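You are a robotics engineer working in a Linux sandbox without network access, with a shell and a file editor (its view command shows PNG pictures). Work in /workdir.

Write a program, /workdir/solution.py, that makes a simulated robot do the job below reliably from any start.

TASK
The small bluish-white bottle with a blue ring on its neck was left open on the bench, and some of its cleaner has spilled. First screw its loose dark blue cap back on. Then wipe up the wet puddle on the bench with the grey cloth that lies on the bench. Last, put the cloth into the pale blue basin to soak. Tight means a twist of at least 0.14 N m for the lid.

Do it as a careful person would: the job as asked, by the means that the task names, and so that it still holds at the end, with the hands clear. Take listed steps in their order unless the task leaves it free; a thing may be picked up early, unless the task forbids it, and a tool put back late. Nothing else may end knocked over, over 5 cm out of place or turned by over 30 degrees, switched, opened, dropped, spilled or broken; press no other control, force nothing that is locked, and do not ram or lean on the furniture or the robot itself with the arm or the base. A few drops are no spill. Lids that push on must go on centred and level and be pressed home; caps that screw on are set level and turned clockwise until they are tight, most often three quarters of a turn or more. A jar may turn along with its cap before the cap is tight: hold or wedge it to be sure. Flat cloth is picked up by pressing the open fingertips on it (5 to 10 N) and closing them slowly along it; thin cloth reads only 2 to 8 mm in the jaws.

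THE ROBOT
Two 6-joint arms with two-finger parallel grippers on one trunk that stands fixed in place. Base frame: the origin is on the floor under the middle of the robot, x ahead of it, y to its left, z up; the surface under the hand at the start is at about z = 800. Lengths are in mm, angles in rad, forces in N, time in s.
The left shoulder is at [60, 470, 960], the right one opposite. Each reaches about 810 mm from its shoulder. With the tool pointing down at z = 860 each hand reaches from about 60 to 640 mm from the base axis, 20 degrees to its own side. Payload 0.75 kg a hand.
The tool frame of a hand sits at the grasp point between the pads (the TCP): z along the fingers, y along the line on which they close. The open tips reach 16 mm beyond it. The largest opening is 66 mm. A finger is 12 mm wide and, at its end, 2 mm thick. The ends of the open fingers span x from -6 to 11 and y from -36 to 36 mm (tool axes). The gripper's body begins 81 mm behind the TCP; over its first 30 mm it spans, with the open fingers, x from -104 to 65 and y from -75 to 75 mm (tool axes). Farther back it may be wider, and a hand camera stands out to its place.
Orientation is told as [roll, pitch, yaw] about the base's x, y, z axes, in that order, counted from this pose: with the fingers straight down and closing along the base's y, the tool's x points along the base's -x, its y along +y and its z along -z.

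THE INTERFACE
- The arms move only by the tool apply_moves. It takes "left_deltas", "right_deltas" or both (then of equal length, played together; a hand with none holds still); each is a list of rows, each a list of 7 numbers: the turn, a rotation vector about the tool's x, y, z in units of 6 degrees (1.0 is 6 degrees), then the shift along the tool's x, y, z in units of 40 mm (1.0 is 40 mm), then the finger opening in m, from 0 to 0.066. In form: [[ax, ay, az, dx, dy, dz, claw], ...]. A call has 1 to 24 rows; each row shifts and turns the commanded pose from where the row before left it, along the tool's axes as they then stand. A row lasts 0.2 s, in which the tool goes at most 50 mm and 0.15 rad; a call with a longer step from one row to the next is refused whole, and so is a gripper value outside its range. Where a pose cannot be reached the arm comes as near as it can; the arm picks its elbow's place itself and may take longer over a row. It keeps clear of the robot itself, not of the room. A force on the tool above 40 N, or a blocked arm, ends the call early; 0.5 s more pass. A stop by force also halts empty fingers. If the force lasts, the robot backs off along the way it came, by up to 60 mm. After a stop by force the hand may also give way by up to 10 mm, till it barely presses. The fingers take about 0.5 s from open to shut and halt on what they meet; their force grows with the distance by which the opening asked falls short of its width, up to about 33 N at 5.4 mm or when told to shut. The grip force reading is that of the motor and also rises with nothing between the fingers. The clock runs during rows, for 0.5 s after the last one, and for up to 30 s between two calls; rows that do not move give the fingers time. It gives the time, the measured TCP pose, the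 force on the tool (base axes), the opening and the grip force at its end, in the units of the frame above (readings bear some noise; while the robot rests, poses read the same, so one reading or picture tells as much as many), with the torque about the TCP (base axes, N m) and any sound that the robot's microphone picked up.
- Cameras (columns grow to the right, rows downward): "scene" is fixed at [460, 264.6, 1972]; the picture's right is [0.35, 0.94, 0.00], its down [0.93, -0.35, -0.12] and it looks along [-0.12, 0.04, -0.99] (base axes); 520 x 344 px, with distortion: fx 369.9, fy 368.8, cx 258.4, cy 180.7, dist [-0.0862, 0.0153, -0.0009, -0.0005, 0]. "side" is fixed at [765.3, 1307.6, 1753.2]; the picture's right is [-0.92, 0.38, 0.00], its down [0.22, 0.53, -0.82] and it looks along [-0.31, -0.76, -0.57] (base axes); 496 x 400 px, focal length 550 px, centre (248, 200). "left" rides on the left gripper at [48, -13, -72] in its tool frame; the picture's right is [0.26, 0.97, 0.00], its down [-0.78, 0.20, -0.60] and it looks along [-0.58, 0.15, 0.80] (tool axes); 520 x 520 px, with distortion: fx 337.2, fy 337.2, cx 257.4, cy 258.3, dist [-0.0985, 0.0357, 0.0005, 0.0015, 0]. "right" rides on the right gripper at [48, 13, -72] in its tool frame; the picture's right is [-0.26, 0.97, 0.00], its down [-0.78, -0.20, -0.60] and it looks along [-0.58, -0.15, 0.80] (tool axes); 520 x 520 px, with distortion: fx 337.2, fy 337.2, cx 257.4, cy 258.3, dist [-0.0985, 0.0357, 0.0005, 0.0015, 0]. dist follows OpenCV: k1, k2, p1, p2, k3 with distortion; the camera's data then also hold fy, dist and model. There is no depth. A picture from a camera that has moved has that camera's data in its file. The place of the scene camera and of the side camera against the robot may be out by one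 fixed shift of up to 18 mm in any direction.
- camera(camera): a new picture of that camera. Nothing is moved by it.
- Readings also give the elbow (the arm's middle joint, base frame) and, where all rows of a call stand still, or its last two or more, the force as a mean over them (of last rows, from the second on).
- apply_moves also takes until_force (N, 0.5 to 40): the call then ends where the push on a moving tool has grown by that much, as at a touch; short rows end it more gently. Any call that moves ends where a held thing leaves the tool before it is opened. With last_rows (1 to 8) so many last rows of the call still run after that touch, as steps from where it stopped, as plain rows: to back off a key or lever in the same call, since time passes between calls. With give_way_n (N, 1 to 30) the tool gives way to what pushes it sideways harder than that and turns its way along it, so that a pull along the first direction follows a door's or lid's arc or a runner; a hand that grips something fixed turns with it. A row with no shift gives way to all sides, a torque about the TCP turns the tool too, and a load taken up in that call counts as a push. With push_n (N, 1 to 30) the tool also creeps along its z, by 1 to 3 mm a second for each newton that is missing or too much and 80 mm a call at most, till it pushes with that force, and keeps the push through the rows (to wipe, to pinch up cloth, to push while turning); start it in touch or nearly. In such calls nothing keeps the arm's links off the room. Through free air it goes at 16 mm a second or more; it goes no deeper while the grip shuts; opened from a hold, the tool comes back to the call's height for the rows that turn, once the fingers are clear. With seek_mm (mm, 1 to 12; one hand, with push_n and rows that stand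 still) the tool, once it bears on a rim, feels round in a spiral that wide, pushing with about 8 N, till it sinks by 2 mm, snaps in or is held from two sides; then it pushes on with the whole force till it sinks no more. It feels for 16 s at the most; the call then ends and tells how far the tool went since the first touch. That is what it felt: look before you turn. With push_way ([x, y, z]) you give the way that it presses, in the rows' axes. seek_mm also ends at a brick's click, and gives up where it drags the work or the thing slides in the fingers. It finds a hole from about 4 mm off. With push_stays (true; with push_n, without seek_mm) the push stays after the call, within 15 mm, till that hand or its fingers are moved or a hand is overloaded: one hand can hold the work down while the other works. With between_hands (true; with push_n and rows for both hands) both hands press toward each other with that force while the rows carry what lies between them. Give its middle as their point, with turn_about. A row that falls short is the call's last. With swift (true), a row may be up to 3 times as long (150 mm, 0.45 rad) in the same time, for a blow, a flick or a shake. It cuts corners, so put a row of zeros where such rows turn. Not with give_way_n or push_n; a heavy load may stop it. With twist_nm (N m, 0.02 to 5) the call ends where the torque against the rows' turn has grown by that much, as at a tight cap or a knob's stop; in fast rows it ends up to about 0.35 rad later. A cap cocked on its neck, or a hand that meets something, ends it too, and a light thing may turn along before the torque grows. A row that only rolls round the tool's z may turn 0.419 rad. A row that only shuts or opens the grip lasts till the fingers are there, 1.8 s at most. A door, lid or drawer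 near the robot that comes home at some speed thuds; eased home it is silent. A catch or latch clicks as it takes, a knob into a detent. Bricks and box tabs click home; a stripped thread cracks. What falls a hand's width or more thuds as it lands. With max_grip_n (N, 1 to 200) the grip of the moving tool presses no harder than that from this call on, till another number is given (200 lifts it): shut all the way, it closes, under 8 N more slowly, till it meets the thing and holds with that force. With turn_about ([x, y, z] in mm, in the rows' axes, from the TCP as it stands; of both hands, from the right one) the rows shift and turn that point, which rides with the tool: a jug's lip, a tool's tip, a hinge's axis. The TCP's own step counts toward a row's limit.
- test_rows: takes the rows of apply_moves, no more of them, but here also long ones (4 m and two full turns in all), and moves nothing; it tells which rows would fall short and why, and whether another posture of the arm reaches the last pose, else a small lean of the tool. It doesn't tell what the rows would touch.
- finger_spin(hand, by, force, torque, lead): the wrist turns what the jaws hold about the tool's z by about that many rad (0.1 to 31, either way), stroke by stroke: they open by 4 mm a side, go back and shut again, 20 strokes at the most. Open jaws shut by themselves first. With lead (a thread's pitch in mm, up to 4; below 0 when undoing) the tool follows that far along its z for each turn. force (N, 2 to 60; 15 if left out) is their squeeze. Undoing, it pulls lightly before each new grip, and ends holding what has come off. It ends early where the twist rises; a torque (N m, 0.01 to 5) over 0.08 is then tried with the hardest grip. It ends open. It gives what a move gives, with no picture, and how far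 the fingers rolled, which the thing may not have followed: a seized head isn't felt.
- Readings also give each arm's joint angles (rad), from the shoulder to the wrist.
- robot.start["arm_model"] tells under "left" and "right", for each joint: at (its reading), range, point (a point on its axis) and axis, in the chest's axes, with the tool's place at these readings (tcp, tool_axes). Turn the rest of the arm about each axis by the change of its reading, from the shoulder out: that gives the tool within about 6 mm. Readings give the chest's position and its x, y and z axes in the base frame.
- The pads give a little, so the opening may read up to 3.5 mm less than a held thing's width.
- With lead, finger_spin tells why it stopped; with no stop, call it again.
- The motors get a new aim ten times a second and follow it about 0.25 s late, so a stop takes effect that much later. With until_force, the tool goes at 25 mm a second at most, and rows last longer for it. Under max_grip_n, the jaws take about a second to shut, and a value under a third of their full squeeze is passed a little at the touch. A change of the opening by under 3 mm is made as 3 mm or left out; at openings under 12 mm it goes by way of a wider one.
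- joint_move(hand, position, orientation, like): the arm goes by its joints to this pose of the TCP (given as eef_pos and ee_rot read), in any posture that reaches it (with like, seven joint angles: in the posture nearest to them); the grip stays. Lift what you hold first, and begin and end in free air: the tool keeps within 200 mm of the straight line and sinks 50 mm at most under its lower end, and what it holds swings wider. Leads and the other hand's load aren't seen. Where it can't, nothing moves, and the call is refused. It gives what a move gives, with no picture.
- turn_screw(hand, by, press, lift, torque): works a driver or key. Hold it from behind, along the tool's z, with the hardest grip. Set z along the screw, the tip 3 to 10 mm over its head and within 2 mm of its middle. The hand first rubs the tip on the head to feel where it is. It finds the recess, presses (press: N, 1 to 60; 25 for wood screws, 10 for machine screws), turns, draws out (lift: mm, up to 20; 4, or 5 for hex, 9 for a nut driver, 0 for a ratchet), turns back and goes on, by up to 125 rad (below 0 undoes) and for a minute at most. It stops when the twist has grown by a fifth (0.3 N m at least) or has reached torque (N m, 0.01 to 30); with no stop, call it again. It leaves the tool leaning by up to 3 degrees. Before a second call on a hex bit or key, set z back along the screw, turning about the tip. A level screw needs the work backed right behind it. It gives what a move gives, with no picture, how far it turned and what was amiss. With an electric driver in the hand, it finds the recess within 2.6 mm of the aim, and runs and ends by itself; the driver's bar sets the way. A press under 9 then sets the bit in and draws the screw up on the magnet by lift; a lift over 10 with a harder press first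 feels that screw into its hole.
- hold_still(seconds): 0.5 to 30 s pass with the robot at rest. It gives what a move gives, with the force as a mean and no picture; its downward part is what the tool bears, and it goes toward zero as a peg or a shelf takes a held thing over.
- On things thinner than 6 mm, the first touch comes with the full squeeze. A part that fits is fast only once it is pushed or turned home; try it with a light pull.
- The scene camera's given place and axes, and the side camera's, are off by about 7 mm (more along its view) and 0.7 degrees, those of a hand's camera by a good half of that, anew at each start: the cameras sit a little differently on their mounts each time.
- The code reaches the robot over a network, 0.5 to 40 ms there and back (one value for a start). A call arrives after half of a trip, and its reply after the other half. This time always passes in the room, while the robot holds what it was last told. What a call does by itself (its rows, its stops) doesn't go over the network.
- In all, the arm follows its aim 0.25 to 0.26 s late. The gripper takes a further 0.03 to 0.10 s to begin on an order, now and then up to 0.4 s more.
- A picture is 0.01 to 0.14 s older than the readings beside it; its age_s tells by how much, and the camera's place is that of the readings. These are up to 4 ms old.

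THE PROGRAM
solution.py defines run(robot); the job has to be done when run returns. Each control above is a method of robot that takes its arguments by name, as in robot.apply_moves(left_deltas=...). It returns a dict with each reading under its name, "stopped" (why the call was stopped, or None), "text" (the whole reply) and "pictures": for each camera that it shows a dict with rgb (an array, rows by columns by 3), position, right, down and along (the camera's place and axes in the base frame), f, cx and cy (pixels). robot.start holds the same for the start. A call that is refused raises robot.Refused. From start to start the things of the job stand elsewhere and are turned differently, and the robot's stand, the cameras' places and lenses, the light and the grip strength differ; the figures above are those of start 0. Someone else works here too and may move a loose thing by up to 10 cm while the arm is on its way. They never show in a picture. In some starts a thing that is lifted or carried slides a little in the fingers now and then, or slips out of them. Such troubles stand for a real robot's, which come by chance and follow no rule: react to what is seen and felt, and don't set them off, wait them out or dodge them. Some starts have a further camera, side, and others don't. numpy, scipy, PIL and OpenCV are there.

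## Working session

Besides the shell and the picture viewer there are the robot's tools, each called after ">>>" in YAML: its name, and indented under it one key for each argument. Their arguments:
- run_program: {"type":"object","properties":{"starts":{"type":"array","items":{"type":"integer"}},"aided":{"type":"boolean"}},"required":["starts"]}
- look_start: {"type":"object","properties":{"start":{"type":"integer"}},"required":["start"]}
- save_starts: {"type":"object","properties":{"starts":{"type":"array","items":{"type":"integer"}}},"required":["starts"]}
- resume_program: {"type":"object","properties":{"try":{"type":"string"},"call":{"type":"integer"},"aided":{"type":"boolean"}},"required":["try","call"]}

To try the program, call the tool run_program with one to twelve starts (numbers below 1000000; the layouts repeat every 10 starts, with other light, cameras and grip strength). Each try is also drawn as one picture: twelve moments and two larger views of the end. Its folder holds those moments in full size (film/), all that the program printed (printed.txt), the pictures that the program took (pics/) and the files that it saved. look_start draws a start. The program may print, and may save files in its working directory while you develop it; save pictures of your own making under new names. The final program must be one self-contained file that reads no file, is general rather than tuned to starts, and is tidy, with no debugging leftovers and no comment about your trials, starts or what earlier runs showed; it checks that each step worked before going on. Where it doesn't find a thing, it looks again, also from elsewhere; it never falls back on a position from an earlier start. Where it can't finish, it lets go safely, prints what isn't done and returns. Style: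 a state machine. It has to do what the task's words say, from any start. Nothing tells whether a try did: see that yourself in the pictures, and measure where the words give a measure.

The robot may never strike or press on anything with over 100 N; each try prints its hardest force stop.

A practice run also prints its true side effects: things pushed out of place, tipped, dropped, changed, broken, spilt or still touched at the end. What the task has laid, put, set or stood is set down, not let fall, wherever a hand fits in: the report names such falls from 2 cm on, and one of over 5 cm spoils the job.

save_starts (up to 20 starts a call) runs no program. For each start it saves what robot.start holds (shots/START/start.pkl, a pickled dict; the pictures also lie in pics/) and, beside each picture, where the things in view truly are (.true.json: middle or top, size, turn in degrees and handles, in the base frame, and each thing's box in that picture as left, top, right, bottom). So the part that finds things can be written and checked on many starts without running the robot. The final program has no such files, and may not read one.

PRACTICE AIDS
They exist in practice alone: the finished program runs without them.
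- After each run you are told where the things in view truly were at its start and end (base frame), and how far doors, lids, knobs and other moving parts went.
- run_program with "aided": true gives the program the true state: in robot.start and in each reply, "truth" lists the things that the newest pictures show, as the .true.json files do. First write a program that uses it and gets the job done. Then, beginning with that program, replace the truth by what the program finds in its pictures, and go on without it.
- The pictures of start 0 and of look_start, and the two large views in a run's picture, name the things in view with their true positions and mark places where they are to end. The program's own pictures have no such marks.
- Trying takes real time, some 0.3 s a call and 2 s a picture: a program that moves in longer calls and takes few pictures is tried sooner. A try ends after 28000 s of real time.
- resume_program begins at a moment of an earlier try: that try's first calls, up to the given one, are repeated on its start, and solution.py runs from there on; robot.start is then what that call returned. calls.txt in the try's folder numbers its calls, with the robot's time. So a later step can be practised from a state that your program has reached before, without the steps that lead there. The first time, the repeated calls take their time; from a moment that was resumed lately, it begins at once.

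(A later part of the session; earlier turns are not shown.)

```bash
cd /workdir && cat src/b_wide.py src/c_arm.py
```

```text
# ---------------------------------------------------------------- overview of the bench

CELL = 2.5
GRID = np.stack(np.broadcast_arrays(np.arange(200, 760, CELL)[:, None], np.arange(-400, 800, CELL), BENCH), -1)


def blur(image, mm):
    return cv2.GaussianBlur(image.astype(np.float32), (0, 0), mm / CELL)


def ring_mean(image, inner, outer):
    """The mean of a map between two distances from each cell."""
    distance = CELL * np.hypot(*np.mgrid[-20:21, -20:21])
    kernel = ((distance >= inner) & (distance <= outer)).astype(np.float32)
    return cv2.filter2D(image.astype(np.float32), -1, kernel / kernel.sum())


def depth(mask):
    """How far each cell of a map lies inside a mask."""
    return CELL * np.minimum(cv2.distanceTransform(mask.astype(np.uint8), cv2.DIST_L2, 5), 1e4)


def grow(mask, mm):
    return depth(~mask) <= mm


def patches(mask, neck, least, most=np.inf):
    """The parts of a mask, cut apart where narrower than `neck`, whose areas lie between two bounds."""
    labels, _ = ndimage.label(depth(mask) > neck / 2)
    areas = np.bincount(labels.ravel()) * CELL ** 2
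    return [ndimage.binary_fill_holes(grow(labels == i, neck / 2))
            for i, area in enumerate(areas) if i and least <= area <= most]


def edge_step(image, patch, usable):
    """By how much a map is higher just inside a patch than just outside; 0 if its edge is mostly hidden."""
    inner, outer = (depth(patch) > 3) & (depth(patch) < 9), grow(patch, 9) & ~grow(patch, 3)
    if usable[outer].mean() < 0.6:
        return 0.0
    return float(np.median(image[inner]) - np.median(image[outer & usable]))


def core(patch):
    """The points of the bench that lie well within a patch."""
    return GRID[depth(patch) >= min(20, 0.7 * depth(patch).max())]


def ramp(values, low, high):
    return np.clip((values - low) / (high - low), 0, 1)


class Overview:
    """A picture redrawn as a map of the bench.

    Colours are logarithms, counted from those of the bare bench: `light` is the brightness,
    `green` and `blue` are these channels over the red one.
    """

    def __init__(self, view):
        self.view = view
        ahead = (GRID - view.eye) @ view.axes[2] > 0.6 * np.linalg.norm(GRID - view.eye, axis=2)
        self.seen = ahead & view.inside(view.pixels(GRID.reshape(-1, 3))).reshape(ahead.shape)
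        r, g, b = np.log(cv2.GaussianBlur(view.rgb, (0, 0), 0.8) + 3).transpose(2, 0, 1)
        self.tones = np.dstack([g, g - r, b - r])
        shown = self.layer(self.tones)[self.seen]
        if len(shown):
            bench = (shown[:, 0] > np.percentile(shown[:, 0], 90) - 0.6) & (np.abs(shown[:, 2]) < 0.22)
            self.tones -= np.median(shown[bench] if bench.any() else shown, 0)
        self.light, self.green, self.blue = self.layer(self.tones).transpose(2, 0, 1)
        self.usable = self.seen & (self.light > -0.9)

    def layer(self, image, height=0):
        """What an image of the picture's size shows on a level plane over the bench."""
        pixels = self.view.pixels(GRID.reshape(-1, 3) + height * UP).reshape(*GRID.shape[:2], 2)
        return cv2.remap(image, pixels.astype(np.float32), None, cv2.INTER_LINEAR)

    def lift(self, points, height):
        """Where things truly are that show at these points of the map but stand higher."""
        eye = self.view.eye
        return eye + (points - eye) * (1 - height / (eye[2] - BENCH))

    def behind(self, points, height=0):
        """The cells of a level plane that lie behind a convex thing."""
        mask = np.zeros(self.tones.shape[:2], np.uint8)
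        cv2.fillConvexPoly(mask, cv2.convexHull(self.view.pixels(points).round().astype(np.int32)), 1)
        return self.layer(mask, height) > 0

    def hide(self, points):
        """Leaves out the part of the map that lies behind a convex thing."""
        self.seen &= ~self.behind(points)
        self.usable &= self.seen

    def basin(self):
        """The middle of the basin's foot, from the part of its rim that shows."""
        found = patches(self.seen & (self.blue > 0.23) & (self.green > 0.1) & (self.light > -0.45), 10, 25000)
        if not found:
            return None
        basin = max(found, key=np.sum)
        clear = depth(np.pad(self.seen & (self.light > -0.7), 1))[1:-1, 1:-1] > 10
        rim = self.lift(GRID[basin & (depth(basin) <= CELL) & clear], BASIN_HEIGHT)
        if len(rim) < 80:
            return None
        middles = self.lift(GRID[basin].mean(0), BASIN_HEIGHT) + np.mgrid[-120:121:4, -120:121:4, 0:1].reshape(3, -1).T
        misses = np.linalg.norm(middles[:, None] - rim[::3], axis=2) - BASIN_RADIUS + 4
        votes = np.exp(-(misses / 7) ** 2).mean(1)
        return at_height(middles[np.argmax(votes)], BENCH) if votes.max() > 0.3 else None

    def bottle(self, capped):
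        """The middle of the bottle's foot: a pale blue column under a blue ring and a dark mouth or the cap."""
        light, green, blue = self.tones.transpose(2, 0, 1)
        deep = ramp(blue - green, 0.25, 0.45)
        pale = ramp(blue, 0.04, 0.13) * (light > -0.8) * (1 - deep)
        column = np.array([self.layer(pale, height) for height in (10, 50, 90, 125)])
        body = ring_mean(column.mean(0), 12, BODY_RADIUS - 3) - ring_mean(column.min(0), BODY_RADIUS + 5, BODY_RADIUS + 15)
        ring = ring_mean(self.layer(ramp(blue - green, 0.06, 0.2), -FOOT), 8, RING_RADIUS + 3)
        top = ring_mean(self.layer(deep if capped else ramp(-light, 0.2, 0.7) * (1 - deep), MOUTH - FOOT), 0, 8)
        score = self.usable * np.maximum(body, 0) * np.sqrt((0.05 + ring) * (0.05 + top))
        return GRID.reshape(-1, 3)[np.argmax(score)] if score.max() > 0.25 else None

    def cap(self):
        """The middle of the cap: a small, deep blue spot on the bench."""
        deep = self.blue - self.green
        spots = [spot for spot in patches(self.seen & (deep > 0.25), 8, 150, 2000)
                 if deep[spot].max() > 0.42 and self.usable[grow(spot, 10) & ~grow(spot, 4)].mean() > 0.4]
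        if not spots:
            return None
        return self.lift(GRID[max(spots, key=lambda spot: deep[spot].sum())].mean(0), CAP_HEIGHT / 2)

    def cloth(self):
        """The points of the bench well within the cloth: a large, bluish grey patch with a sharp edge."""
        blue, green = blur(self.blue, 3), blur(self.green, 3)
        grey = self.usable & (blue + green > 0.135) & (blue < 0.3) & (green < blue + 0.02) & (self.light < 0.05)
        found = [patch for patch in patches(depth(grow(depth(grey) > 3, 11)) > 8, 20, 2000, 60000)
                 if edge_step(self.blue, patch, self.usable) > 0.06 and np.median(self.light[patch]) < -0.1]
        if not found:
            return None
        cloth = max(found, key=np.sum)
        self.usable &= ~grow(cloth, 8)
        return self.lift(core(cloth), 15)

    def cloth_in(self, basin):
        """The points well within a cloth that lies in the basin: a patch that is darker and greyer than the basin."""
        light, _, blue = self.layer(self.tones, 25).transpose(2, 0, 1)
        inside = self.behind(Round(basin, UP).rims(BASIN_RADIUS - 15, BASIN_HEIGHT), 25)
        found = patches(inside & (blue < 0.28) & (light < -0.08) & (light > -0.8), 15, 1500)
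        return core(max(found, key=np.sum)) if found else None

    def cloth_at(self, point):
        """Whether most of the bench round a point is covered, as far as it shows."""
        around = self.seen & (distances(GRID, point) < 35)
        covered = (blur(self.blue + self.green, 3) > 0.135) | (self.light < -0.6)
        return covered[around].sum() >= 0.6 * around.sum()

    def wetness(self):
        """How much greener each bare cell is than the bench around it (liquid: 0.04), and which cells are bare."""
        bare = depth(self.usable & (np.abs(blur(self.blue, 2)) < 0.11) & (self.green < 0.13) & (self.light > -0.6)) > 4
        green = blur(self.green * bare, 3) / (blur(bare, 3) + 1e-3)
        dry = bare
        for _ in range(3):
            ground = blur(green * dry, 35) / (blur(dry, 35) + 1e-4)
            dry = bare & (green < ground + 0.012)
        return (green - ground) * bare, bare

    def puddle(self, least=800, within=True):
        """The wet points of the bench (a greener, darker patch with a sharp edge all round), and how clear they are."""
        wetness, bare = self.wetness()
        found = [(min(edge_step(wetness, patch, bare) / 0.04, -edge_step(self.light, patch, bare) / 0.12), patch)
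                 for threshold in (0.015, 0.022, 0.03) for patch in patches(within & (wetness > threshold), 8, least, 15000)]
        score, patch = max(found, key=lambda pair: pair[0], default=(0, None))
        return (GRID[patch], score) if score > 0.4 else (None, 0)


# ---------------------------------------------------------------- arms

def clearance(balls, rings, other_balls=()):
    """The least gap from balls (x, y, z, radius) to upright rings (x, y, inner, outer, bottom, top) and other balls."""
    gaps = [np.full(balls.shape[:-1], 1000.0)]
    for x, y, inner, outer, bottom, top in rings:
        radius = np.hypot(balls[..., 0] - x, balls[..., 1] - y)
        beside = np.maximum(inner - radius, radius - outer)
        over = np.maximum(bottom - balls[..., 2], balls[..., 2] - top)
        gaps.append(np.hypot(np.maximum(beside, 0), np.maximum(over, 0))
                    + np.minimum(np.maximum(beside, over), 0) - balls[..., 3])
    gaps += [np.linalg.norm(balls[..., :3] - other[:3], axis=-1) - other[3] - balls[..., 3] for other in other_balls]
    return np.min(gaps, axis=(0, -1))


class Arm:
    """One arm: its kinematics, its moves and its camera."""

    def __init__(self, rig, name):
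        self.rig, self.name = rig, name
        start = rig.robot.start
        model = start["arm_model"][name]
        chest = np.array(start["chest position"], float)
        self.zero, self.limits = np.array(model["at"]), np.array(model["range"])
        self.pivots, self.joint_axes = np.array(model["point"]) + chest, np.array(model["axis"])
        self.zero_tcp, self.zero_axes = np.array(model["tcp"]) + chest, orthonormal(model["tool_axes"]).T
        self.shoulder = self.pivots[1]
        self.side = 1 if name == "left" else -1
        self.claw = OPEN
        self.mount = None
        self.holds = None
        self.sag = np.eye(3)  # turns the tool's axes as they are read into the true ones

    def read(self, what):
        return np.array(self.rig.reading[f"{self.name}_{what}"], float)

    @property
    def tcp(self):
        return self.read("eef_pos")

    @property
    def axes(self):
        return self.sag @ Rotation.from_euler("xyz", self.read("ee_rot")).as_matrix() @ FINGERS_DOWN

    @property
    def joints(self):
        return self.read("joint angles")

    @property
    def opening(self):
        return float(self.read("opening"))

    def outward(self, point):
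        """The level direction from the shoulder to a point."""
        return unit(level(point - self.shoulder))

    def span(self, point):
        return length(level(point - self.shoulder))

    def reaches(self, tcp, axes, spare=0):
        return length(tcp - HAND_LENGTH * self.sag.T @ axes[:, 2] - self.shoulder) <= REACH - spare

    def facing(self, point, roll=0.0):
        """Axes with the fingers down and the camera looking outwards over a point, or rolled from there."""
        return leaning_axes(bearing(self.outward(point)) + roll, 0)

    def tipped(self, tcp, axes):
        """These axes, tipped outwards as far as it takes to reach a point."""
        hinge = np.cross(self.outward(tcp), UP)
        for _ in range(32):
            if self.reaches(tcp, axes, 8):
                break
            axes = turn(0.04 * hinge) @ axes
        return axes

    def balls(self, tcp, axes, opening):
        """Balls (x, y, z, radius) that enclose the hand and the forearm at a pose."""
        balls = [(3, side * (opening / 2 + radius - 3), z, radius)
                 for side in (-1, 1) for z, radius in ((8, 8), (-15, 13), (-45, 17), (-70, 20))]
        balls += [(0, y, -96, 22) for y in (-56, -28, 0, 28, 56)]
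        balls += [(48, -13 * self.side, -72, 18), (-45, 0, -120, 22), (-85, 0, -118, 30), (0, 0, -145, 38)]
        balls = np.array(balls, float)
        balls[:, :3] = tcp + balls[:, :3] @ axes.T
        wrist = tcp - HAND_LENGTH * axes[:, 2]
        chord = wrist - self.shoulder
        rise = np.sqrt(max(LINK_LENGTH ** 2 - chord @ chord / 4, 0))
        elbow = wrist - chord / 2 + rise * tool_axes(chord, UP)[:, 0]
        return np.vstack([balls, np.column_stack([np.linspace(wrist, elbow, 7), np.full(7, 36)])])

    def forward(self, joints):
        """The TCP, the tool's axes, the joints' places and the joints' axes at these angles."""
        rotation, shift, pivots, axes = np.eye(3), np.zeros(3), [], []
        for pivot, axis, angle in zip(self.pivots, self.joint_axes, joints - self.zero):
            pivots.append(rotation @ pivot + shift)
            axes.append(rotation @ axis)
            rotation = rotation @ turn(axis * angle)
            shift = pivots[-1] - rotation @ pivot
        return rotation @ self.zero_tcp + shift, rotation @ self.zero_axes, np.array(pivots), np.array(axes)

    def solve(self, tcp, axes, joints):
        """The joint angles that come nearest to a pose, beginning from `joints`."""
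        joints, axes = np.array(joints, float), self.sag.T @ axes
        for _ in range(40):
            now, now_axes, pivots, joint_axes = self.forward(joints)
            error = np.r_[tcp - now, 200 * cv2.Rodrigues(axes @ now_axes.T)[0].ravel()]
            if length(error) < 0.2:
                break
            jacobian = np.hstack([np.cross(joint_axes, now - pivots), 200 * joint_axes]).T
            step = jacobian.T @ np.linalg.solve(jacobian @ jacobian.T + 25 * np.eye(6), error)
            joints = np.clip(joints + step * min(1, 0.4 / np.abs(step).max()),
                             self.limits[:, 0] + 0.03, self.limits[:, 1] - 0.03)
        return joints

    def path(self, tcp, axes, pace):
        """Poses on a straight way to the goal; the wrist rolls whichever way its range allows."""
        start, start_axes = self.tcp, self.axes
        lean = turn_vector(swing(start_axes[:, 2], axes[:, 2]))
        roll = turn_vector(start_axes.T @ turn(-lean) @ axes)[2]
        for roll in (roll, roll - 2 * np.pi * np.sign(roll)):
            count = int(max(length(tcp - start) / pace, np.hypot(length(lean), roll) / min(0.14, pace / 150))) + 1
            poses = [(start + (tcp - start) * t, turn(lean * t) @ start_axes @ turn(UP * roll * t))
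                     for t in np.linspace(0, 1, count + 1)]
            if abs(roll) < 0.5:
                break
            joints = self.joints
            for pose in poses[1:]:
                joints = self.solve(*pose, joints)
            if self.limits[6, 0] + 0.04 < joints[6] < self.limits[6, 1] - 0.04:
                break
        return poses

    def row(self, shift=(0, 0, 0), rotation=(0, 0, 0)):
        return [float(v) for v in (*np.divide(rotation, np.radians(6)), *np.divide(shift, 40), self.claw / 1000)]

    def rows(self, poses):
        return [self.row(a_axes.T @ self.sag @ (b - a), turn_vector(a_axes.T @ b_axes))
                for (a, a_axes), (b, b_axes) in zip(poses, poses[1:])]

    def play(self, rows, **options):
        """Plays rows; returns why they were stopped, or None."""
        for i in range(0, len(rows), 24):
            stopped = self.rig.call("apply_moves", **{f"{self.name}_deltas": rows[i:i + 24]}, **options)["stopped"]
            if stopped:
                return stopped
        return None

    def step(self, tcp, axes=None, pace=30, **options):
        """One straight move, counted from the measured pose."""
        axes = self.axes if axes is None else axes
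        return self.play(self.rows(self.path(np.asarray(tcp, float), axes, pace)), **options)

    def move(self, tcp, axes=None, pace=30, near=8.0, near_z=None, tries=4):
        """Goes to a pose through free air, and makes up for what the joints' friction holds back."""
        axes = self.axes if axes is None else axes
        for _ in range(tries):
            stopped = self.step(tcp, axes, pace)
            if stopped:
                raise Trouble(f"the {self.name} arm was stopped: {stopped}")
            error = tcp - self.tcp
            if length(level(error)) < near and abs(error[2]) < (near_z or near):
                return
        if length(error) > 25:
            raise Trouble(f"the {self.name} hand does not reach its goal")

    def travel(self, tcp, axes=None, pace=40):
        """A rough move, with the hand tipped outwards where it would not reach otherwise."""
        self.move(tcp, self.tipped(tcp, self.axes if axes is None else axes), pace, near=25)

    def press(self, force, rows, **options):
        """Plays rows while the tool pushes straight down."""
        return self.play(rows, push_n=force, push_way=(-UP @ self.sag.T @ self.axes).tolist(), **options)

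    def change_posture(self, tcp, axes, like):
        self.sag = np.eye(3)
        joints = self.solve(tcp, axes, like)
        self.rig.call("joint_move", hand=self.name, position=tcp.tolist(), like=joints.tolist(),
                      orientation=Rotation.from_matrix(axes @ FINGERS_DOWN).as_euler("xyz").tolist())

    def grip(self, opening, force=200, rows=3):
        self.claw = opening
        self.play([self.row()] * rows, max_grip_n=force)

    def picture(self):
        return self.rig.call("camera", camera=self.name)["pictures"][self.name]

    def calibrate(self):
        """Finds how the camera sits on the hand from a picture of the open fingers."""
        view = View(self.picture())
        view.eye, view.axes = self.axes.T @ (view.eye - self.tcp), view.axes @ self.axes
        if fit_mount(view, min(self.opening, OPEN)):
            self.mount = view.eye, view.axes
        return self.mount is not None

    def look(self):
        """A new picture, placed by the arm's readings and the calibrated mount."""
        view = View(self.picture())
        view.eye, view.axes = self.tcp + self.axes @ self.mount[0], self.mount[1] @ self.axes.T
        return view

    def plumb(self, thing):
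        """Puts the seeming lean of an upright thing down to the arm's sag, and gives the thing without it."""
        righting = swing(thing.axis, UP)
        self.sag = righting @ self.sag
        return Round(self.tcp + righting @ (thing.origin - self.tcp), UP)


class Rig:
    """The robot and its newest readings."""

    def __init__(self, robot):
        self.robot, self.reading = robot, dict(robot.start)
        self.left, self.right = Arm(self, "left"), Arm(self, "right")

    def call(self, control, **arguments):
        try:
            reply = getattr(self.robot, control)(**arguments)
        except self.robot.Refused as refusal:
            raise Trouble(f"{control} was refused: {refusal}") from refusal
        self.reading.update(reply)
        return reply
```

```bash
cd /workdir && sed -n 1,420p src/d_job.py
```

```text
# ---------------------------------------------------------------- the job

TRAVEL = BENCH + 245  # the height of the TCP at which the fingers clear the bottle
NECK_SPAN = 505.0  # from the left shoulder: so far the left hand can stand upright over the neck
CAP_SPAN = 560.0  # and so far over a cap on the bench
TWIST = 0.25  # N m beyond the wrist's own friction, well over what counts as tight


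class Places:
    """Where the things are. The scene camera's error is learnt from the left hand's close looks."""

    def __init__(self):
        self.sightings, self.errors = {}, []

    def __getitem__(self, name):
        place, viewpoint = self.sightings[name]
        return place + self.correction(viewpoint)

    def correction(self, viewpoint):
        return np.median(self.errors, 0) if viewpoint == "scene" and self.errors else np.zeros(3)

    def note(self, name, place, viewpoint=None):
        self.sightings[name] = place, viewpoint

    def shift(self, name, way):
        place, viewpoint = self.sightings[name]
        self.note(name, place + way, viewpoint)

    def confirm(self, name, place):
        seen, viewpoint = self.sightings[name]
        if viewpoint == "scene" and distances(place, seen) < 45:
            self.errors.append(level(place - seen))
        self.note(name, place)

    def rings(self):
        """The bottle and the basin's wall as stacks of upright rings."""
        stacks = dict(bottle=[(-30, 30, 0, 130), (-22, 22, 130, 142), (-15, 15, 142, 190)],
                      basin=[(100, 145, 0, 55), (125, 168, 55, 95), (148, BASIN_RADIUS, 95, BASIN_HEIGHT)])
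        return [(*self[name][:2], inner, outer, BENCH + bottom, BENCH + top)
                for name, stack in stacks.items() for inner, outer, bottom, top in stack]


class Job:
    """The state machine. Each state is a method that returns the next state, or raises Trouble."""

    def __init__(self, robot):
        self.rig = Rig(robot)
        self.left, self.right = self.rig.left, self.rig.right
        self.places = Places()
        self.viewpoints = [camera for camera in ("scene", "side") if camera in robot.start["pictures"]]
        self.viewpoints += [(self.right, 0.95), (self.left, -0.7), (self.left, -0.1), (self.right, 0.5)]
        self.seated = self.capped = self.wiped = self.soaked = False
        self.home = None  # the right hand's place when it took hold of the bottle
        self.cap_in_hand = None  # in the left tool's axes
        self.turned = 0.0  # how far the cap has been screwed on
        self.wipes = 0
        self.doubted_cloth = None  # where the cloth was thought to lie when a hand did not see it there

    def run(self):
        state, troubles = self.prepare, Counter()
        while state:
            try:
                state = state()
            except Trouble as trouble:
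                print(f"{state.__name__}: {trouble}")
                troubles[state] += 1
                state = self.recover if troubles[state] <= 5 and troubles.total() <= 16 else None
        self.let_go()
        left_over = [step for step, done in (("screwing the cap on", self.capped), ("wiping up the puddle", self.wiped),
                                             ("putting the cloth in the basin", self.soaked)) if not done]
        print("Not done: " + ", ".join(left_over) + "." if left_over else "The job is done.")

    # ------------------------------------------------------------ looking and keeping clear

    def overviews(self):
        """The bench as the fixed cameras show it, and then as each free hand's camera does from high up."""
        for viewpoint in self.viewpoints:
            if isinstance(viewpoint, str):
                yield viewpoint, Overview(View(self.rig.call("camera", camera=viewpoint)["pictures"][viewpoint]))
                continue
            hand, yaw = viewpoint
            if not hand.holds:
                hand.travel(at_height(hand.shoulder + 340 * heading(yaw), BENCH + 380), leaning_axes(yaw, 0.25))
                view = hand.look()
                self.park(hand)
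                yield viewpoint, Overview(view)

    def sight(self, viewpoint, overview):
        """The places of the solid things in an overview, which is left with the bare bench."""
        basin = overview.basin()
        if basin is not None:
            overview.hide(np.vstack([Round(basin, UP).rims(200, BASIN_HEIGHT), Round(basin, UP).rims(135, 0)]))
        if self.right.holds == "bottle":
            bottle = self.places["bottle"] - self.places.correction(viewpoint)
        else:
            bottle = overview.bottle(self.seated)
        if bottle is not None:
            overview.hide(Round(bottle, UP).rims(BODY_RADIUS + 5, 0, 135))
            overview.hide(Round(bottle, UP).rims(CAP_RADIUS + 4, 135, 190))
        cloth = overview.cloth()
        if cloth is None and basin is not None and self.capped:
            cloth = overview.cloth_in(basin)
        places = dict(basin=basin, cap=overview.cap(), cloth=cloth, bottle=None if self.right.holds else bottle)
        return {name: place for name, place in places.items() if place is not None}

    def find(self, *wanted):
        """Looks from one viewpoint after another till the wanted things are found; notes all that it sees."""
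        seen, clearest = set(), 0
        for viewpoint, overview in self.overviews():
            for name, place in self.sight(viewpoint, overview).items():
                if name not in seen:
                    self.places.note(name, place, viewpoint)
                    seen.add(name)
            if "puddle" in wanted and "puddle" not in seen:
                puddle, clearness = overview.puddle()
                if clearness > clearest:
                    self.places.note("puddle", puddle, viewpoint)
                    clearest = clearness
                if clearness >= 0.6:
                    seen.add("puddle")
            if seen >= set(wanted):
                return
        missing = set(wanted) - seen - ({"puddle"} if clearest else set())
        if missing:
            raise Trouble("cannot find the " + ", the ".join(sorted(missing)))

    def room(self, hand, tcp, axes, opening=OPEN):
        """How near a hand comes to anything on its way down to a pose."""
        other = self.right if hand is self.left else self.left
        balls = np.vstack([hand.balls(tcp - back * axes[:, 2], axes, opening) for back in (0, 30, 60, 100)])
        return clearance(balls, self.places.rings(), other.balls(other.tcp, other.axes, other.opening))

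    def free_spot(self, near, span, gap):
        """The nearest spot within the left hand's span that leaves a gap to the bottle and the basin."""
        spots = GRID[36:160:4, ::4].reshape(-1, 3)
        lack = [distances(spots, self.left.shoulder) - span, 330 - distances(spots, self.left.shoulder),
                gap + BODY_RADIUS - distances(spots, self.places["bottle"]),
                gap + BASIN_RADIUS - distances(spots, self.places["basin"])]
        if not self.capped:
            lack.append(80 - distances(spots, self.places["puddle"].mean(0)))
        return spots[np.argmin(distances(spots, near) + 10 * np.maximum(lack, 0).sum(0))]

    def rise(self, hand):
        """Backs out along the fingers and goes up to where the hand clears everything."""
        if hand.tcp[2] < TRAVEL - 100:
            hand.travel(hand.tcp - 90 * hand.axes[:, 2], pace=20)
        if hand.tcp[2] < TRAVEL - 10:
            hand.travel(at_height(hand.tcp, TRAVEL), pace=25)

    def park(self, hand):
        """Rises, draws in and swings to a place beside the work."""
        self.rise(hand)
        if hand.tcp[2] < TRAVEL + 50:
            inward = -hand.outward(hand.tcp) * np.clip(hand.span(hand.tcp) - 400, 0, 80)
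            hand.travel(at_height(hand.tcp + inward, TRAVEL + 65))
        place = at_height(hand.shoulder + [190, 0, 0], BENCH + 350)
        if length(hand.tcp - place) > 30:
            hand.change_posture(place, FINGERS_DOWN, [0, -0.3, 0, 1.5, 0, 1.9, 0])

    def lay_down(self, hand):
        """Sets the cap or the cloth down on a free spot."""
        if hand.opening > 1.5:
            self.rise(hand)
            if hand.holds == "cap":
                spot = self.free_spot(hand.tcp, 480, 100) + 22 * UP
                axes, _ = self.cap_grip(spot)
            else:
                spot = self.free_spot(hand.tcp, 600, 115) + 50 * UP
                axes = hand.tipped(spot, hand.facing(spot))
            self.carry(hand, at_height(spot, TRAVEL), axes)
            hand.move(spot + 15 * UP, hand.tipped(spot + 15 * UP, axes), pace=20, near_z=12)
            hand.press(3, [hand.row()] * 10)
        hand.grip(OPEN)
        hand.holds = None

    def carry(self, hand, tcp, axes):
        """Carries a thing to a pose; the hanging cloth goes round the bottle if that is in the way."""
        bottle, way = self.places["bottle"], level(tcp - hand.tcp)
        share = level(bottle - hand.tcp) @ way / max(way @ way, 1)
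        beside = level(hand.tcp + share * way - bottle)
        if hand.holds == "cloth" and 0 < share < 1 and length(beside) < 125:
            bend = at_height(bottle + 135 * unit(beside), tcp[2])
            hand.travel(bend, hand.facing(bend), pace=30)
        hand.travel(tcp, axes, pace=30)
        self.check_hold(hand)

    def check_hold(self, hand):
        if hand.opening < 2:
            raise Trouble(f"the {hand.holds} is not in the fingers")

    def let_go(self, keep_bottle=False):
        """Sets down what the hands hold, and parks them."""
        for hand in (self.left,) if keep_bottle else (self.left, self.right):
            try:
                if hand.holds == "bottle":
                    self.set_bottle_back()
                elif hand.holds:
                    self.lay_down(hand)
            except Trouble as trouble:
                print(f"setting down the {hand.holds}: {trouble}")
            try:
                if hand.claw < OPEN:
                    hand.grip(OPEN, rows=4)
                hand.holds = None
                self.park(hand)
            except Trouble as trouble:
                print(f"parking the {hand.name} hand: {trouble}")

    # ------------------------------------------------------------ states: getting ready

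    def prepare(self):
        for hand in (self.left, self.right):
            self.park(hand)
            for yaw in (0, 0.5, 0.9, 0.25):
                if yaw:
                    place = at_height(hand.shoulder + 320 * heading(-hand.side * yaw), BENCH + 310)
                    hand.travel(place, hand.facing(place))
                if hand.calibrate():
                    break
            else:
                raise Trouble(f"the {hand.name} camera does not show the fingers")
            self.park(hand)
        return self.survey

    def survey(self):
        """Looks the bench over and takes up the job where it stands."""
        if self.capped:
            self.find("bottle", "basin", "cloth")
            return self.pick_cloth
        if not self.right.holds:
            self.find("bottle", "basin", "puddle", *([] if self.seated else ["cap"]))
            return self.hold_bottle
        if self.seated:
            return self.regrip_cap
        self.find("cap")
        return self.pick_cap

    def recover(self):
        """Empties and parks the hands, all but a sound hold on the bottle, and begins again with a look."""
        self.let_go(keep_bottle=self.right.holds == "bottle" and self.right.opening > 45 and not self.capped)
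        return self.prepare if self.left.mount is None or self.right.mount is None else self.survey

    # ------------------------------------------------------------ states: the bottle

    def hold_bottle(self):
        """The right hand takes the bottle round its body, from the side."""
        hand = self.right
        bottle = Round(self.places["bottle"] - FOOT * UP, UP)

        def pose(back):
            axes = tool_axes(hand.outward(bottle.origin) - 0.17 * UP, -UP)
            return bottle.at(-65) - min(back, hand.span(bottle.origin) - 290) * axes[:, 2], axes

        tcp, axes = pose(150)
        hand.change_posture(at_height(tcp, TRAVEL), axes, [bearing(hand.outward(tcp)), -0.3, 0, 2.6, 0, -1, 0])
        for back, within in ((160, 140), (110, 30), (60, 15)):
            hand.move(*pose(back), near=3, near_z=12)
            found = find_bottle(hand.look(), bottle, within)
            if found is None:
                raise Trouble("the bottle is not where it was seen")
            bottle = hand.plumb(found)
        hand.move(*pose(30), near=1.5, near_z=12)
        hand.move(*pose(0), near=1.5, near_z=12, pace=12)
        hand.grip(0, force=15, rows=6)
        if not 48 < hand.opening < 63:
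            raise Trouble("the right hand missed the bottle")
        hand.holds, self.home = "bottle", hand.tcp
        if distances(bottle.origin, self.places["bottle"]) > 40:
            self.places.note("bottle", at_height(bottle.origin, BENCH))
        return self.survey if self.seated else self.pick_cap

    def slide_bottle(self, place):
        hand, start = self.right, self.right.tcp
        goal = start + level(place - self.places["bottle"])
        for _ in range(4):
            if distances(goal, hand.tcp) < 4 or hand.step(at_height(goal, hand.tcp[2]), pace=8):
                break
        self.places.shift("bottle", level(hand.tcp - start))

    def spot_for_bottle(self, suits):
        """The nearest spot that suits, and to which the bottle can slide without meeting anything."""
        bottle, spots = self.places["bottle"], GRID[24:120:2, 80:280:2].reshape(-1, 3)
        avoid = [(self.places["basin"], BASIN_RADIUS + 50), (self.places["puddle"].mean(0), 80)]
        avoid += [] if self.left.holds or self.seated else [(self.places["cap"], 60)]
        for spot in spots[np.argsort(distances(spots, bottle))]:
            way = np.linspace(bottle, spot, 12)
            if 420 < self.right.span(spot) < 720 and suits(spot) and all(
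                    distances(way, place).min() > min(gap, distances(bottle, place) - 1) for place, gap in avoid):
                return spot
        raise Trouble("there is no free spot for the bottle")

    def set_bottle_back(self):
        """Lets go of the bottle where it was taken, or just beside that if the cloth will need the room."""
        hand = self.right
        home = self.places["bottle"] + level(self.home - hand.tcp)
        away = level(home - self.places["puddle"].mean(0))
        place = home + unit(away) * np.clip(165 - length(away), 0, 25)
        place[0] = max(place[0], min(home[0], 265))
        if hand.opening > 45:
            self.slide_bottle(place)
        hand.grip(OPEN, rows=4)
        hand.holds = None

    def release_bottle(self):
        self.set_bottle_back()
        self.park(self.right)
        return self.survey

    # ------------------------------------------------------------ states: the cap

    def cap_grip(self, tcp):
        """The upright axes with which the left hand has room at a point, and that room."""
        rolls = np.arange(-2.7, 2.8, 0.15)
        rooms = [self.room(self.left, tcp, self.left.facing(tcp, roll), 50) for roll in rolls]
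        best = np.argmax(np.minimum(rooms, 35) - 2 * np.abs(rolls - 0.5))
        return self.left.facing(tcp, rolls[best]), rooms[best]

    def see_cap(self, cap, within, view=None):
        found = find_cap(view or self.left.look(), cap, within)
        if found is None:
            raise Trouble("the cap is not where it was seen")
        return found

    def see_bottle(self, view, within):
        """Finds the bottle in a picture of the left hand, which learns its sag from it."""
        found = find_bottle(view, Round(self.places["bottle"] - FOOT * UP, UP), within)
        if found is None:
            raise Trouble("the bottle does not show")
        bottle = self.left.plumb(found)
        self.places.confirm("bottle", at_height(bottle.origin, BENCH))
        return bottle

    def grip_cap(self, cap, axes):
        """Comes down on an upright cap, with looks on the way, and shuts the fingers on it."""
        hand = self.left
        for height in (110, 45):
            tcp = cap.origin + height * UP
            if tcp[2] < hand.tcp[2] + 20:
                hand.move(tcp, hand.tipped(tcp, axes), near=3, near_z=10)
                cap = Round(self.see_cap(cap, 30).origin, UP)
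        hand.claw = 50
        hand.move(cap.at(25), axes, near=1.2, near_z=6, pace=10)
        hand.move(cap.at(8), axes, near=1.2, near_z=2, pace=10)
        hand.grip(0, force=20, rows=6)
        if not 22 < hand.opening < 31:
            raise Trouble("the left hand missed the cap")
        return cap

    def pick_cap(self):
        hand, place = self.left, self.places["cap"]
        towards = bearing(self.places["bottle"] - place) - bearing(hand.outward(place))
        hand.travel(at_height(place, TRAVEL + 30), hand.facing(place, np.clip(np.angle(np.exp(1j * towards)), -2.5, 2.5)))
        self.see_bottle(hand.look(), 100)
        cap = self.see_cap(Round(self.places["cap"], UP), 140)
        cap = Round(at_height(cap.origin, place[2]), UP)
        if hand.span(cap.origin) > CAP_SPAN:
            raise Trouble("the cap is out of reach")
        if self.cap_grip(cap.at(8))[1] < 12:
            self.places.confirm("cap", cap.origin)
            distance = max(distances(self.places["bottle"], cap.origin) + 20, 115)
            self.slide_bottle(self.spot_for_bottle(lambda spot: distances(spot, cap.origin) > distance))
        axes, _ = self.cap_grip(cap.at(8))
        hand.travel(at_height(cap.origin, TRAVEL), axes)
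        self.places.confirm("cap", self.grip_cap(cap, axes).origin)
        hand.holds, self.cap_in_hand = "cap", Round([0, 0, 8], -UP)
        self.rise(hand)
        self.check_hold(hand)
        return self.seat_cap

    def see_held_cap(self, view):
        """Measures where the cap sits in the fingers, and leaves it out of the view."""
        hand = self.left
        self.check_hold(hand)
        cap = self.see_cap(Round(hand.tcp + hand.axes @ self.cap_in_hand.origin, -hand.axes[:, 2]), 20, view)
        view.cover(cap.rims(CAP_RADIUS, -CAP_HEIGHT / 2, CAP_HEIGHT / 2))
        self.cap_in_hand = Round((cap.origin - hand.tcp) @ hand.axes, cap.axis @ hand.axes)
        x, _, z = self.cap_in_hand.origin
        if abs(x) > 5 or z > 19 or angle_between(self.cap_in_hand.axis, -UP) > 0.14:
            raise Trouble("the cap has slid in the fingers")

    def seat_cap(self):
        """Lines the cap up with the neck by sight while it sinks; where it meets the rim, it rises and tries again."""
        hand = self.left
        if hand.span(self.places["bottle"]) > NECK_SPAN + 5:
            self.slide_bottle(self.spot_for_bottle(lambda spot: hand.span(spot) < NECK_SPAN))
        axes = hand.facing(self.places["bottle"], 2.3)
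        hand.travel(at_height(self.places["bottle"], TRAVEL + 5) - 15 * axes[:, 0], axes, pace=30)
        bottle, bias = None, np.zeros(3)

        def offset():
            return hand.tcp + hand.axes @ self.cap_in_hand.at(-CAP_HEIGHT / 2) - bottle.at(MOUTH) - bias

        for _ in range(45):
            view = hand.look()
            self.see_held_cap(view)
            found = bottle and best_fit(view, bottle, bottle_curves, (1,), 0.03)
            bottle = hand.plumb(found) if found and found.support["all"] > 0.6 else self.see_bottle(view, 60)
            aside, gap = level(offset()), offset()[2]
            if gap < 4:
                hand.move(hand.tcp + (22 - gap) * UP, pace=10, near=5)
            elif gap > 11 or length(aside) > 0.8:
                hand.step(hand.tcp - aside - max(0.45 * gap * (gap > 11), 1.5) * UP, axes if gap > 16 else None, pace=6)
            else:
                hand.step(hand.tcp - (gap + 6) * UP, pace=3)
                for _ in range(2):
                    hand.press(5, [hand.row()] * 8)
                    if offset()[2] < -15:
                        hand.holds, self.seated = None, True
                        return self.tighten
                sight_line = bottle.at(MOUTH) - view.eye
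                bias = bias + sight_line * np.clip(offset()[2], -3, 3) / sight_line[2]
                hand.move(hand.tcp + 22 * UP, pace=10, near=5)
        raise Trouble("the cap does not go onto the neck")

    def regrip_cap(self):
        """Takes hold again of a cap that sits on the neck."""
        hand, bottle = self.left, self.places["bottle"]
        if hand.span(bottle) > NECK_SPAN + 5:
            self.slide_bottle(self.spot_for_bottle(lambda spot: hand.span(spot) < NECK_SPAN))
        cap = Round(self.places["bottle"] + (MOUTH - FOOT - 6) * UP, UP)
```

```bash
cd /workdir && sed -n 420,900p src/d_job.py; cat src/dbg.py mk.sh my/full.py my/off.py
```

```text
        cap = Round(self.places["bottle"] + (MOUTH - FOOT - 6) * UP, UP)
        axes = hand.facing(cap.origin, 2.3)
        hand.travel(at_height(cap.origin, TRAVEL + 10), axes)
        view = hand.look()
        cap = find_cap(view, cap, 60)
        if cap is None:
            self.seated = False
            raise Trouble("the cap is not on the neck")
        self.grip_cap(Round(cap.origin, UP), axes)
        return self.tighten

    def twist(self):
        return -float(self.left.read("ft_torque") @ self.left.axes[:, 2])

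    def tighten(self):
        """Turns the cap clockwise, stroke by stroke, till it takes the full twist."""
        hand = self.left
        self.right.grip(0, force=28)
        hand.grip(0)
        friction, resists = None, 0
        while friction is None or self.twist() < friction + TWIST:
            if self.turned > 5 * np.pi:
                raise Trouble("the cap does not get tight")
            roll = hand.joints[6]
            rows = int((roll - hand.limits[6, 0] - 0.1) / 0.1)
            if rows < 1:
                hand.grip(45)
                hand.play([hand.row(rotation=(0, 0, -0.4))] * 7)
                hand.grip(0, rows=5)
                continue
            if resists:
                hand.play([hand.row(rotation=(0, 0, 0.05))])
                resists -= 1
            elif hand.play([hand.row(rotation=(0, 0, 0.1))] * min(rows, 24 if friction else 8), push_n=4, twist_nm=0.16):
                resists = 12
            self.turned += max(roll - hand.joints[6], 0.01)
            friction = friction or np.clip(self.twist(), 0.04, 0.2)
            if self.twist() > friction + 0.1:
                resists = max(resists, 2)
        if self.turned < 2:
            hand.play([hand.row(rotation=(0, 0, -0.1))] * int(10 * self.turned + 3))
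            hand.holds, self.seated, self.turned = "cap", False, 0.0
            raise Trouble("the cap has gone on askew")
        cap = Round(hand.tcp + 7 * hand.axes[:, 2], UP)
        hand.grip(50)
        hand.travel(hand.tcp + 45 * UP, pace=15)
        self.see_cap(cap, 15)
        self.capped, hand.claw = True, OPEN
        self.park(hand)
        return self.release_bottle

    # ------------------------------------------------------------ states: the cloth

    def cloth_grip(self, hand):
        """A pose, near the cloth's middle, at which a hand can pinch it, and how far that is from the middle."""
        cloth = self.places["cloth"]
        middle, options = cloth.mean(0), []
        for point in cloth[::7]:
            tcp = at_height(point, BENCH + 22)
            for swerve in (0, -0.35, 0.35, -0.7, 0.7):
                for lean in np.arange(0, 0.86, 0.07):
                    axes = leaning_axes(bearing(hand.outward(tcp)) + swerve, lean)
                    if hand.reaches(tcp, axes):
                        options.append((length(point - middle) + 70 * lean ** 2 + 15 * abs(swerve), tcp, axes))
                        break
        for _, tcp, axes in sorted(options, key=lambda option: option[0]):
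            if self.room(hand, tcp, axes) > 20:
                return tcp, axes, distances(tcp, middle)
        return None, None, np.inf

    def pinch_cloth(self, hand, tcp, axes):
        """Presses the open fingertips on the cloth, closes them slowly and lifts it."""
        hover, middle = tcp - 130 * axes[:, 2], self.places["cloth"].mean(0)
        hand.travel(at_height(hover - 40 * hand.outward(hover), TRAVEL + 20), axes)
        hand.travel(at_height(hover, max(hover[2], TRAVEL - 60)), axes)
        hand.move(hover, hand.tipped(hover, axes), near_z=12)
        looked_again = self.doubted_cloth is not None and distances(middle, self.doubted_cloth) < 15
        if not looked_again and not Overview(hand.look()).cloth_at(tcp):
            self.doubted_cloth = middle
            raise Trouble("the cloth is not where it was seen")
        hand.move(tcp - 30 * axes[:, 2], axes, pace=15, near=5, near_z=12)
        hand.step(tcp + 12 * UP, axes, pace=8)
        hand.press(7, [hand.row()] * 10)
        rows = []
        for hand.claw in np.r_[np.linspace(60, 0, 11), 0, 0, 0]:
            rows.append(hand.row())
        if hand.press(7, rows, max_grip_n=200):
            hand.grip(0)
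        hand.holds = "cloth"
        self.rise(hand)
        self.check_hold(hand)

    def pick_cloth(self):
        tcp, axes, off_middle = self.cloth_grip(self.left)
        if off_middle > 60:
            return self.fetch_cloth
        self.pinch_cloth(self.left, tcp, axes)
        return self.soak if self.wiped else self.wipe

    def fetch_cloth(self):
        """The right hand brings a far cloth to where the left one can take it."""
        tcp, axes, _ = self.cloth_grip(self.right)
        if tcp is None:
            raise Trouble("the cloth is out of reach")
        self.pinch_cloth(self.right, tcp, axes)
        self.lay_down(self.right)
        self.park(self.right)
        return self.survey

    def wiping_way(self):
        """Axes and points for a stroke across the puddle, a round along its edge and a stroke back, clear of things."""
        hand, puddle = self.left, self.places["puddle"]
        middle = at_height(puddle.mean(0), BENCH + 33)
        radius = np.clip(np.percentile(distances(puddle, middle), 80), 20, 60)
        spots = middle + np.mgrid[-100:101:5, -100:101:5, 0:1].reshape(3, -1).T
        outward = hand.outward(middle)
        edge = middle + radius * np.array([heading(bearing(outward) + angle) for angle in np.linspace(np.pi, 4 * np.pi, 37)])
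        wanted = np.vstack([np.linspace(middle + 1.4 * radius * outward, edge[0], 10), edge,
                            np.linspace(edge[-1], middle - 1.4 * radius * outward, 10)])
        options = []
        for roll in np.arange(-2.4, 2.5, 0.15):
            axes = hand.tipped(wanted[0] + 30 * UP, hand.facing(middle, roll))
            balls = hand.balls(middle, axes, 15) + np.pad(spots - middle, ((0, 0), (0, 1)))[:, None]
            free = spots[(clearance(balls, self.places.rings()) > 12) & (distances(spots, self.places["bottle"]) > 110)
                         & (distances(spots, self.places["basin"]) > BASIN_RADIUS)]
            if len(free):
                gaps = distances(wanted[:, None], free)
                options.append((gaps.min(1).mean() + abs(roll), axes, free[gaps.argmin(1)]))
        if not options:
            raise Trouble("there is no room to wipe")
        return min(options, key=lambda option: option[0])[1:]

    def wipe(self):
        hand = self.left
        axes, way = self.wiping_way()
        self.carry(hand, at_height(way[0], max(hand.tcp[2], TRAVEL) - 20), axes)
        hand.move(way[0] + 30 * UP, axes, pace=20, near_z=12)
        hand.press(6, [hand.row()] * 14)
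        self.check_hold(hand)
        way = way + level(hand.tcp - way[0]) * np.linspace(1, 0, len(way))[:, None] ** 8
        way = np.vstack([np.linspace(a, b, int(length(b - a) / 10) + 1, endpoint=False) for a, b in zip(way, way[1:])])
        stopped = hand.press(6, hand.rows([(point, hand.axes) for point in way]))
        if stopped:
            raise Trouble(f"the wiping was stopped: {stopped}")
        self.rise(hand)
        self.check_hold(hand)
        self.wipes += 1
        return self.inspect

    def over_basin(self):
        hand, tcp = self.left, self.places["basin"] + 370 * UP
        if length(hand.tcp - tcp) > 30:
            hand.travel(at_height(hand.tcp, tcp[2] - 30), pace=30)
            self.carry(hand, tcp, hand.facing(tcp))

    def inspect(self):
        """With the cloth out of the way, looks for what is left of the puddle."""
        self.over_basin()
        for viewpoint, overview in self.overviews():
            places = self.sight(viewpoint, overview)
            if viewpoint == "scene" and "basin" in places:
                self.places.note("basin", places["basin"], viewpoint)
            middle = self.places["puddle"].mean(0) - self.places.correction(viewpoint)
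            if overview.wetness()[1][distances(GRID, middle) < 45].mean() < 0.8:
                continue
            left_over, _ = overview.puddle(100, distances(GRID, middle) < 80)
            if left_over is None:
                self.wiped = True
                return self.soak
            self.places.note("puddle", left_over, viewpoint)
            break
        return self.wipe if self.wipes < 4 else self.soak

    def soak(self):
        """Lowers the cloth to the bottom of the basin, lets go, and sees that it lies there."""
        hand = self.left
        self.over_basin()
        basin = self.places["basin"]
        hand.travel(basin + 220 * UP, hand.facing(basin), pace=25)
        hand.move(basin + 62 * UP, hand.tipped(basin + 62 * UP, hand.facing(basin)), pace=15, near_z=10)
        self.check_hold(hand)
        hand.grip(OPEN, rows=5)
        hand.holds = None
        self.park(hand)
        self.find("cloth")
        if distances(self.places["cloth"], self.places["basin"]).max() > 140:
            raise Trouble("the cloth does not lie in the basin")
        self.soaked = True
        return None


def run(robot):
    Job(robot).run()


import pickle
np.set_printoptions(precision=1, suppress=True, linewidth=170)
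LOG=[]
_call=Rig.call
def _logged(self,control,**a):
    r=_call(self,control,**a)
    LOG.append(dict(control=control,args=a,reading={k:v for k,v in self.reading.items() if k not in('pictures','arm_model')},pictures=r.get('pictures') if control=='camera' else None,mounts={x.name:x.mount for x in(self.left,self.right)}))
    return r
Rig.call=_logged
def dump(): pickle.dump(LOG,open('log.pkl','wb'))
def tru(rig,name):
    for t in rig.reading.get('truth',[]):
        if t['name'].endswith(name): return t
def tt(rig,name):
    t=tru(rig,name); return t and (t['centre'],t.get('tilt'),t.get('yaw'))
def show(tag,b): print(tag, None if b is None else (b.origin,np.degrees(b.axis[:2]),{str(k):round(float(v),2) for k,v in (b.support or {}).items()}))
def notes(r): return [l for l in r['text'].split('\n') if not l.startswith(('left_','right_','chest','t:')) and 'joints allow' not in l]
cd /workdir; cat src/[a-z]_*.py src/dbg.py $1 > solution.py; python3 -m py_compile solution.py
def _wrap():
    import functools
    def short(t,n):
        x=tru(t.rig,n)
        return None if not x else (x['centre'],x.get('tilt'),x.get('yaw'))
    for name in 'prepare survey recover hold_bottle pick_cap seat_cap regrip_cap tighten release_bottle pick_cloth fetch_cloth wipe inspect soak slide_bottle lay_down stand_cap'.split():
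        if not hasattr(Job,name): continue
        def mk(f,name):
            @functools.wraps(f)
            def g(self,*a,**k):
                print(f'== {name} t={self.rig.reading["t"]} call={len(LOG)}',*[x for x in a if isinstance(x,np.ndarray)])
                try: return f(self,*a,**k)
                finally:
                    m=lambda x: (x if x.ndim==1 else x.mean(0))[:2]
                    if name in('survey','inspect','soak'): print('  seen',*[f'{n} {m(self.places[n])}'+('' if self.places.sightings[n][1]=='scene' else '*') for n in sorted(self.places.sightings)],*[e[:2] for e in self.places.errors])
                    if name=='tighten': print('  turned',self.turned)
                    if 'truth' in self.rig.reading and name not in('prepare','survey'): print('  true',short(self,'bottle'),short(self,'lid'),short(self,'cloth'))
            return g
        setattr(Job,name,mk(getattr(Job,name),name))
    G=globals()
    for name in('find_cap','find_bottle'):
        def mk(f,name):
            def g(*a,**k):
                r=f(*a,**k)
                if not QUIET or r is None: show(f'  [{len(LOG)}] {name}',r)
                return r
            return g
        G[name]=mk(G[name],name)
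    tw=Job.twist; last=[0]; QUIET=[]
    def twist(self):
        r=tw(self)
        if last[0]!=len(LOG): print(f'  [{len(LOG)}] twist {r:.3f} j6 {self.left.joints[6]:.2f} z {self.left.tcp[2]}',(self.rig.reading['stopped'] or '')[:60])
        last[0]=len(LOG); return r
    Job.twist=twist
    sh=Job.see_held_cap; JOB=[]
    def see(self,view):
        QUIET.append(1); JOB[:]=[self]
        try: sh(self,view)
        finally: QUIET.clear(); print(f'  [{len(LOG)}] in hand',self.cap_in_hand.origin,np.degrees(self.cap_in_hand.axis[:2]),self.left.opening,end='')
    Job.see_held_cap=see
    pl=Arm.plumb
    def plumb(self,thing):
        r=pl(self,thing)
        if JOB and self.holds=='cap':
            j=JOB[0]; b,c=tru(j.rig,'bottle'),tru(j.rig,'lid')
            print('  off',self.tcp+self.axes@j.cap_in_hand.at(-14)-r.at(MOUTH),'sup %.2f'%thing.support['all'],*(['true',np.subtract(c['centre'],b['centre'])-[0,0,104.8],b['tilt'],c['tilt']] if b and c else []))
        return r
    Arm.plumb=plumb
    cc=Job.check_hold
    def check(self,hand):
        if hand.holds=='cloth': print(f'  [{len(LOG)}] cloth',hand.tcp,hand.opening)
        return cc(self,hand)
    Job.check_hold=check
    call=Rig.call
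    def c(self,control,**a):
        r=call(self,control,**a)
        n=[x for x in notes(r) if x!='taken' and 'torque grew' not in x]
        if n: print(f'  [{len(LOG)}] {control}:',[x[:200] for x in n])
        return r
    Rig.call=c
_wrap()
def run(robot):
    try: Job(robot).run()
    finally: dump()
import glob,pickle,sys
for f in sorted(glob.glob('/workdir/src/[a-z]_*.py')): exec(compile(open(f).read(),f,'exec'))
np.set_printoptions(precision=1, suppress=True, linewidth=170)
def load(run): return pickle.load(open(glob.glob(f'/workdir/runs/{run}*/log.pkl')[0],'rb'))
def pose(e,h): return np.array(e['reading'][h+'_eef_pos']),Rotation.from_euler('xyz',e['reading'][h+'_ee_rot']).as_matrix()@FINGERS_DOWN
def views(L,cam):
    out=[]
    for i,e in enumerate(L):
        if e['pictures'] and cam in e['pictures']:
            v=View(e['pictures'][cam]); v.e=e; v.i=i+1
            if cam in('left','right'):
                v.tcp,v.tool=pose(e,cam); m=e['mounts'][cam]
                if m is not None: v.eye,v.axes=v.tcp+v.tool@m[0],m[1]@v.tool.T
            out.append(v)
    return out
LAST=[]
_fo=fit_outline
def fit_outline(view,curves,project,*a):
    x,s=_fo(view,curves,project,*a); view.last=[(project(x,p),k) for p,k in curves(x) if len(p)>1]; return x,s
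def draw(v,k=1,crop=None,sz=None):
    im=cv2.resize(v.rgb[...,::-1].astype(np.uint8),None,fx=k,fy=k,interpolation=cv2.INTER_CUBIC); cs=getattr(v,'last',[])
    for px,kind in cs:
        for q in px: cv2.circle(im,tuple(np.round(q*k+(k-1)/2).astype(int).tolist()),1,(0,0,255),-1)
    if crop:
        q=np.vstack([p for p,_ in cs]).mean(0)*k if cs else np.array(im.shape[1::-1])/2
        q=np.clip(q-crop/2,0,np.array(im.shape[1::-1])-crop).astype(int); im=im[q[1]:q[1]+crop,q[0]:q[0]+crop].copy()
    cv2.putText(im,str(getattr(v,'i','')),(3,14),0,0.5,(0,0,255),1)
    return im
def sheet(ims,cols,out='/workdir/my/a.png',sz=None):
    if sz: ims=[cv2.resize(i,None,fx=sz/max(i.shape),fy=sz/max(i.shape),interpolation=cv2.INTER_AREA) for i in ims]
    H=max(i.shape[0] for i in ims); W=max(i.shape[1] for i in ims); ims=[cv2.copyMakeBorder(i,0,H-i.shape[0],0,W-i.shape[1],0) for i in ims]
    while len(ims)%cols: ims.append(np.zeros_like(ims[0]))
    cv2.imwrite(out,np.vstack([np.hstack(ims[i:i+cols]) for i in range(0,len(ims),cols)]))
def show(tag,b): print(tag, None if b is None else (b.origin,np.degrees(b.axis[:2]),{str(k):round(float(v),2) for k,v in (b.support or {}).items()}))
import json,os
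def shot(s):
    st=pickle.load(open(f'/workdir/shots/{s}/start.pkl','rb')); T={}
    for f in glob.glob(f'/workdir/shots/{s}/pics/*.true.json'):
        for t in json.load(open(f))['things']: T[t['name'].split()[-1]]=t
    return st,T
def shots(): return sorted(int(d) for d in os.listdir('/workdir/shots') if os.path.exists(f'/workdir/shots/{d}/start.pkl'))
```

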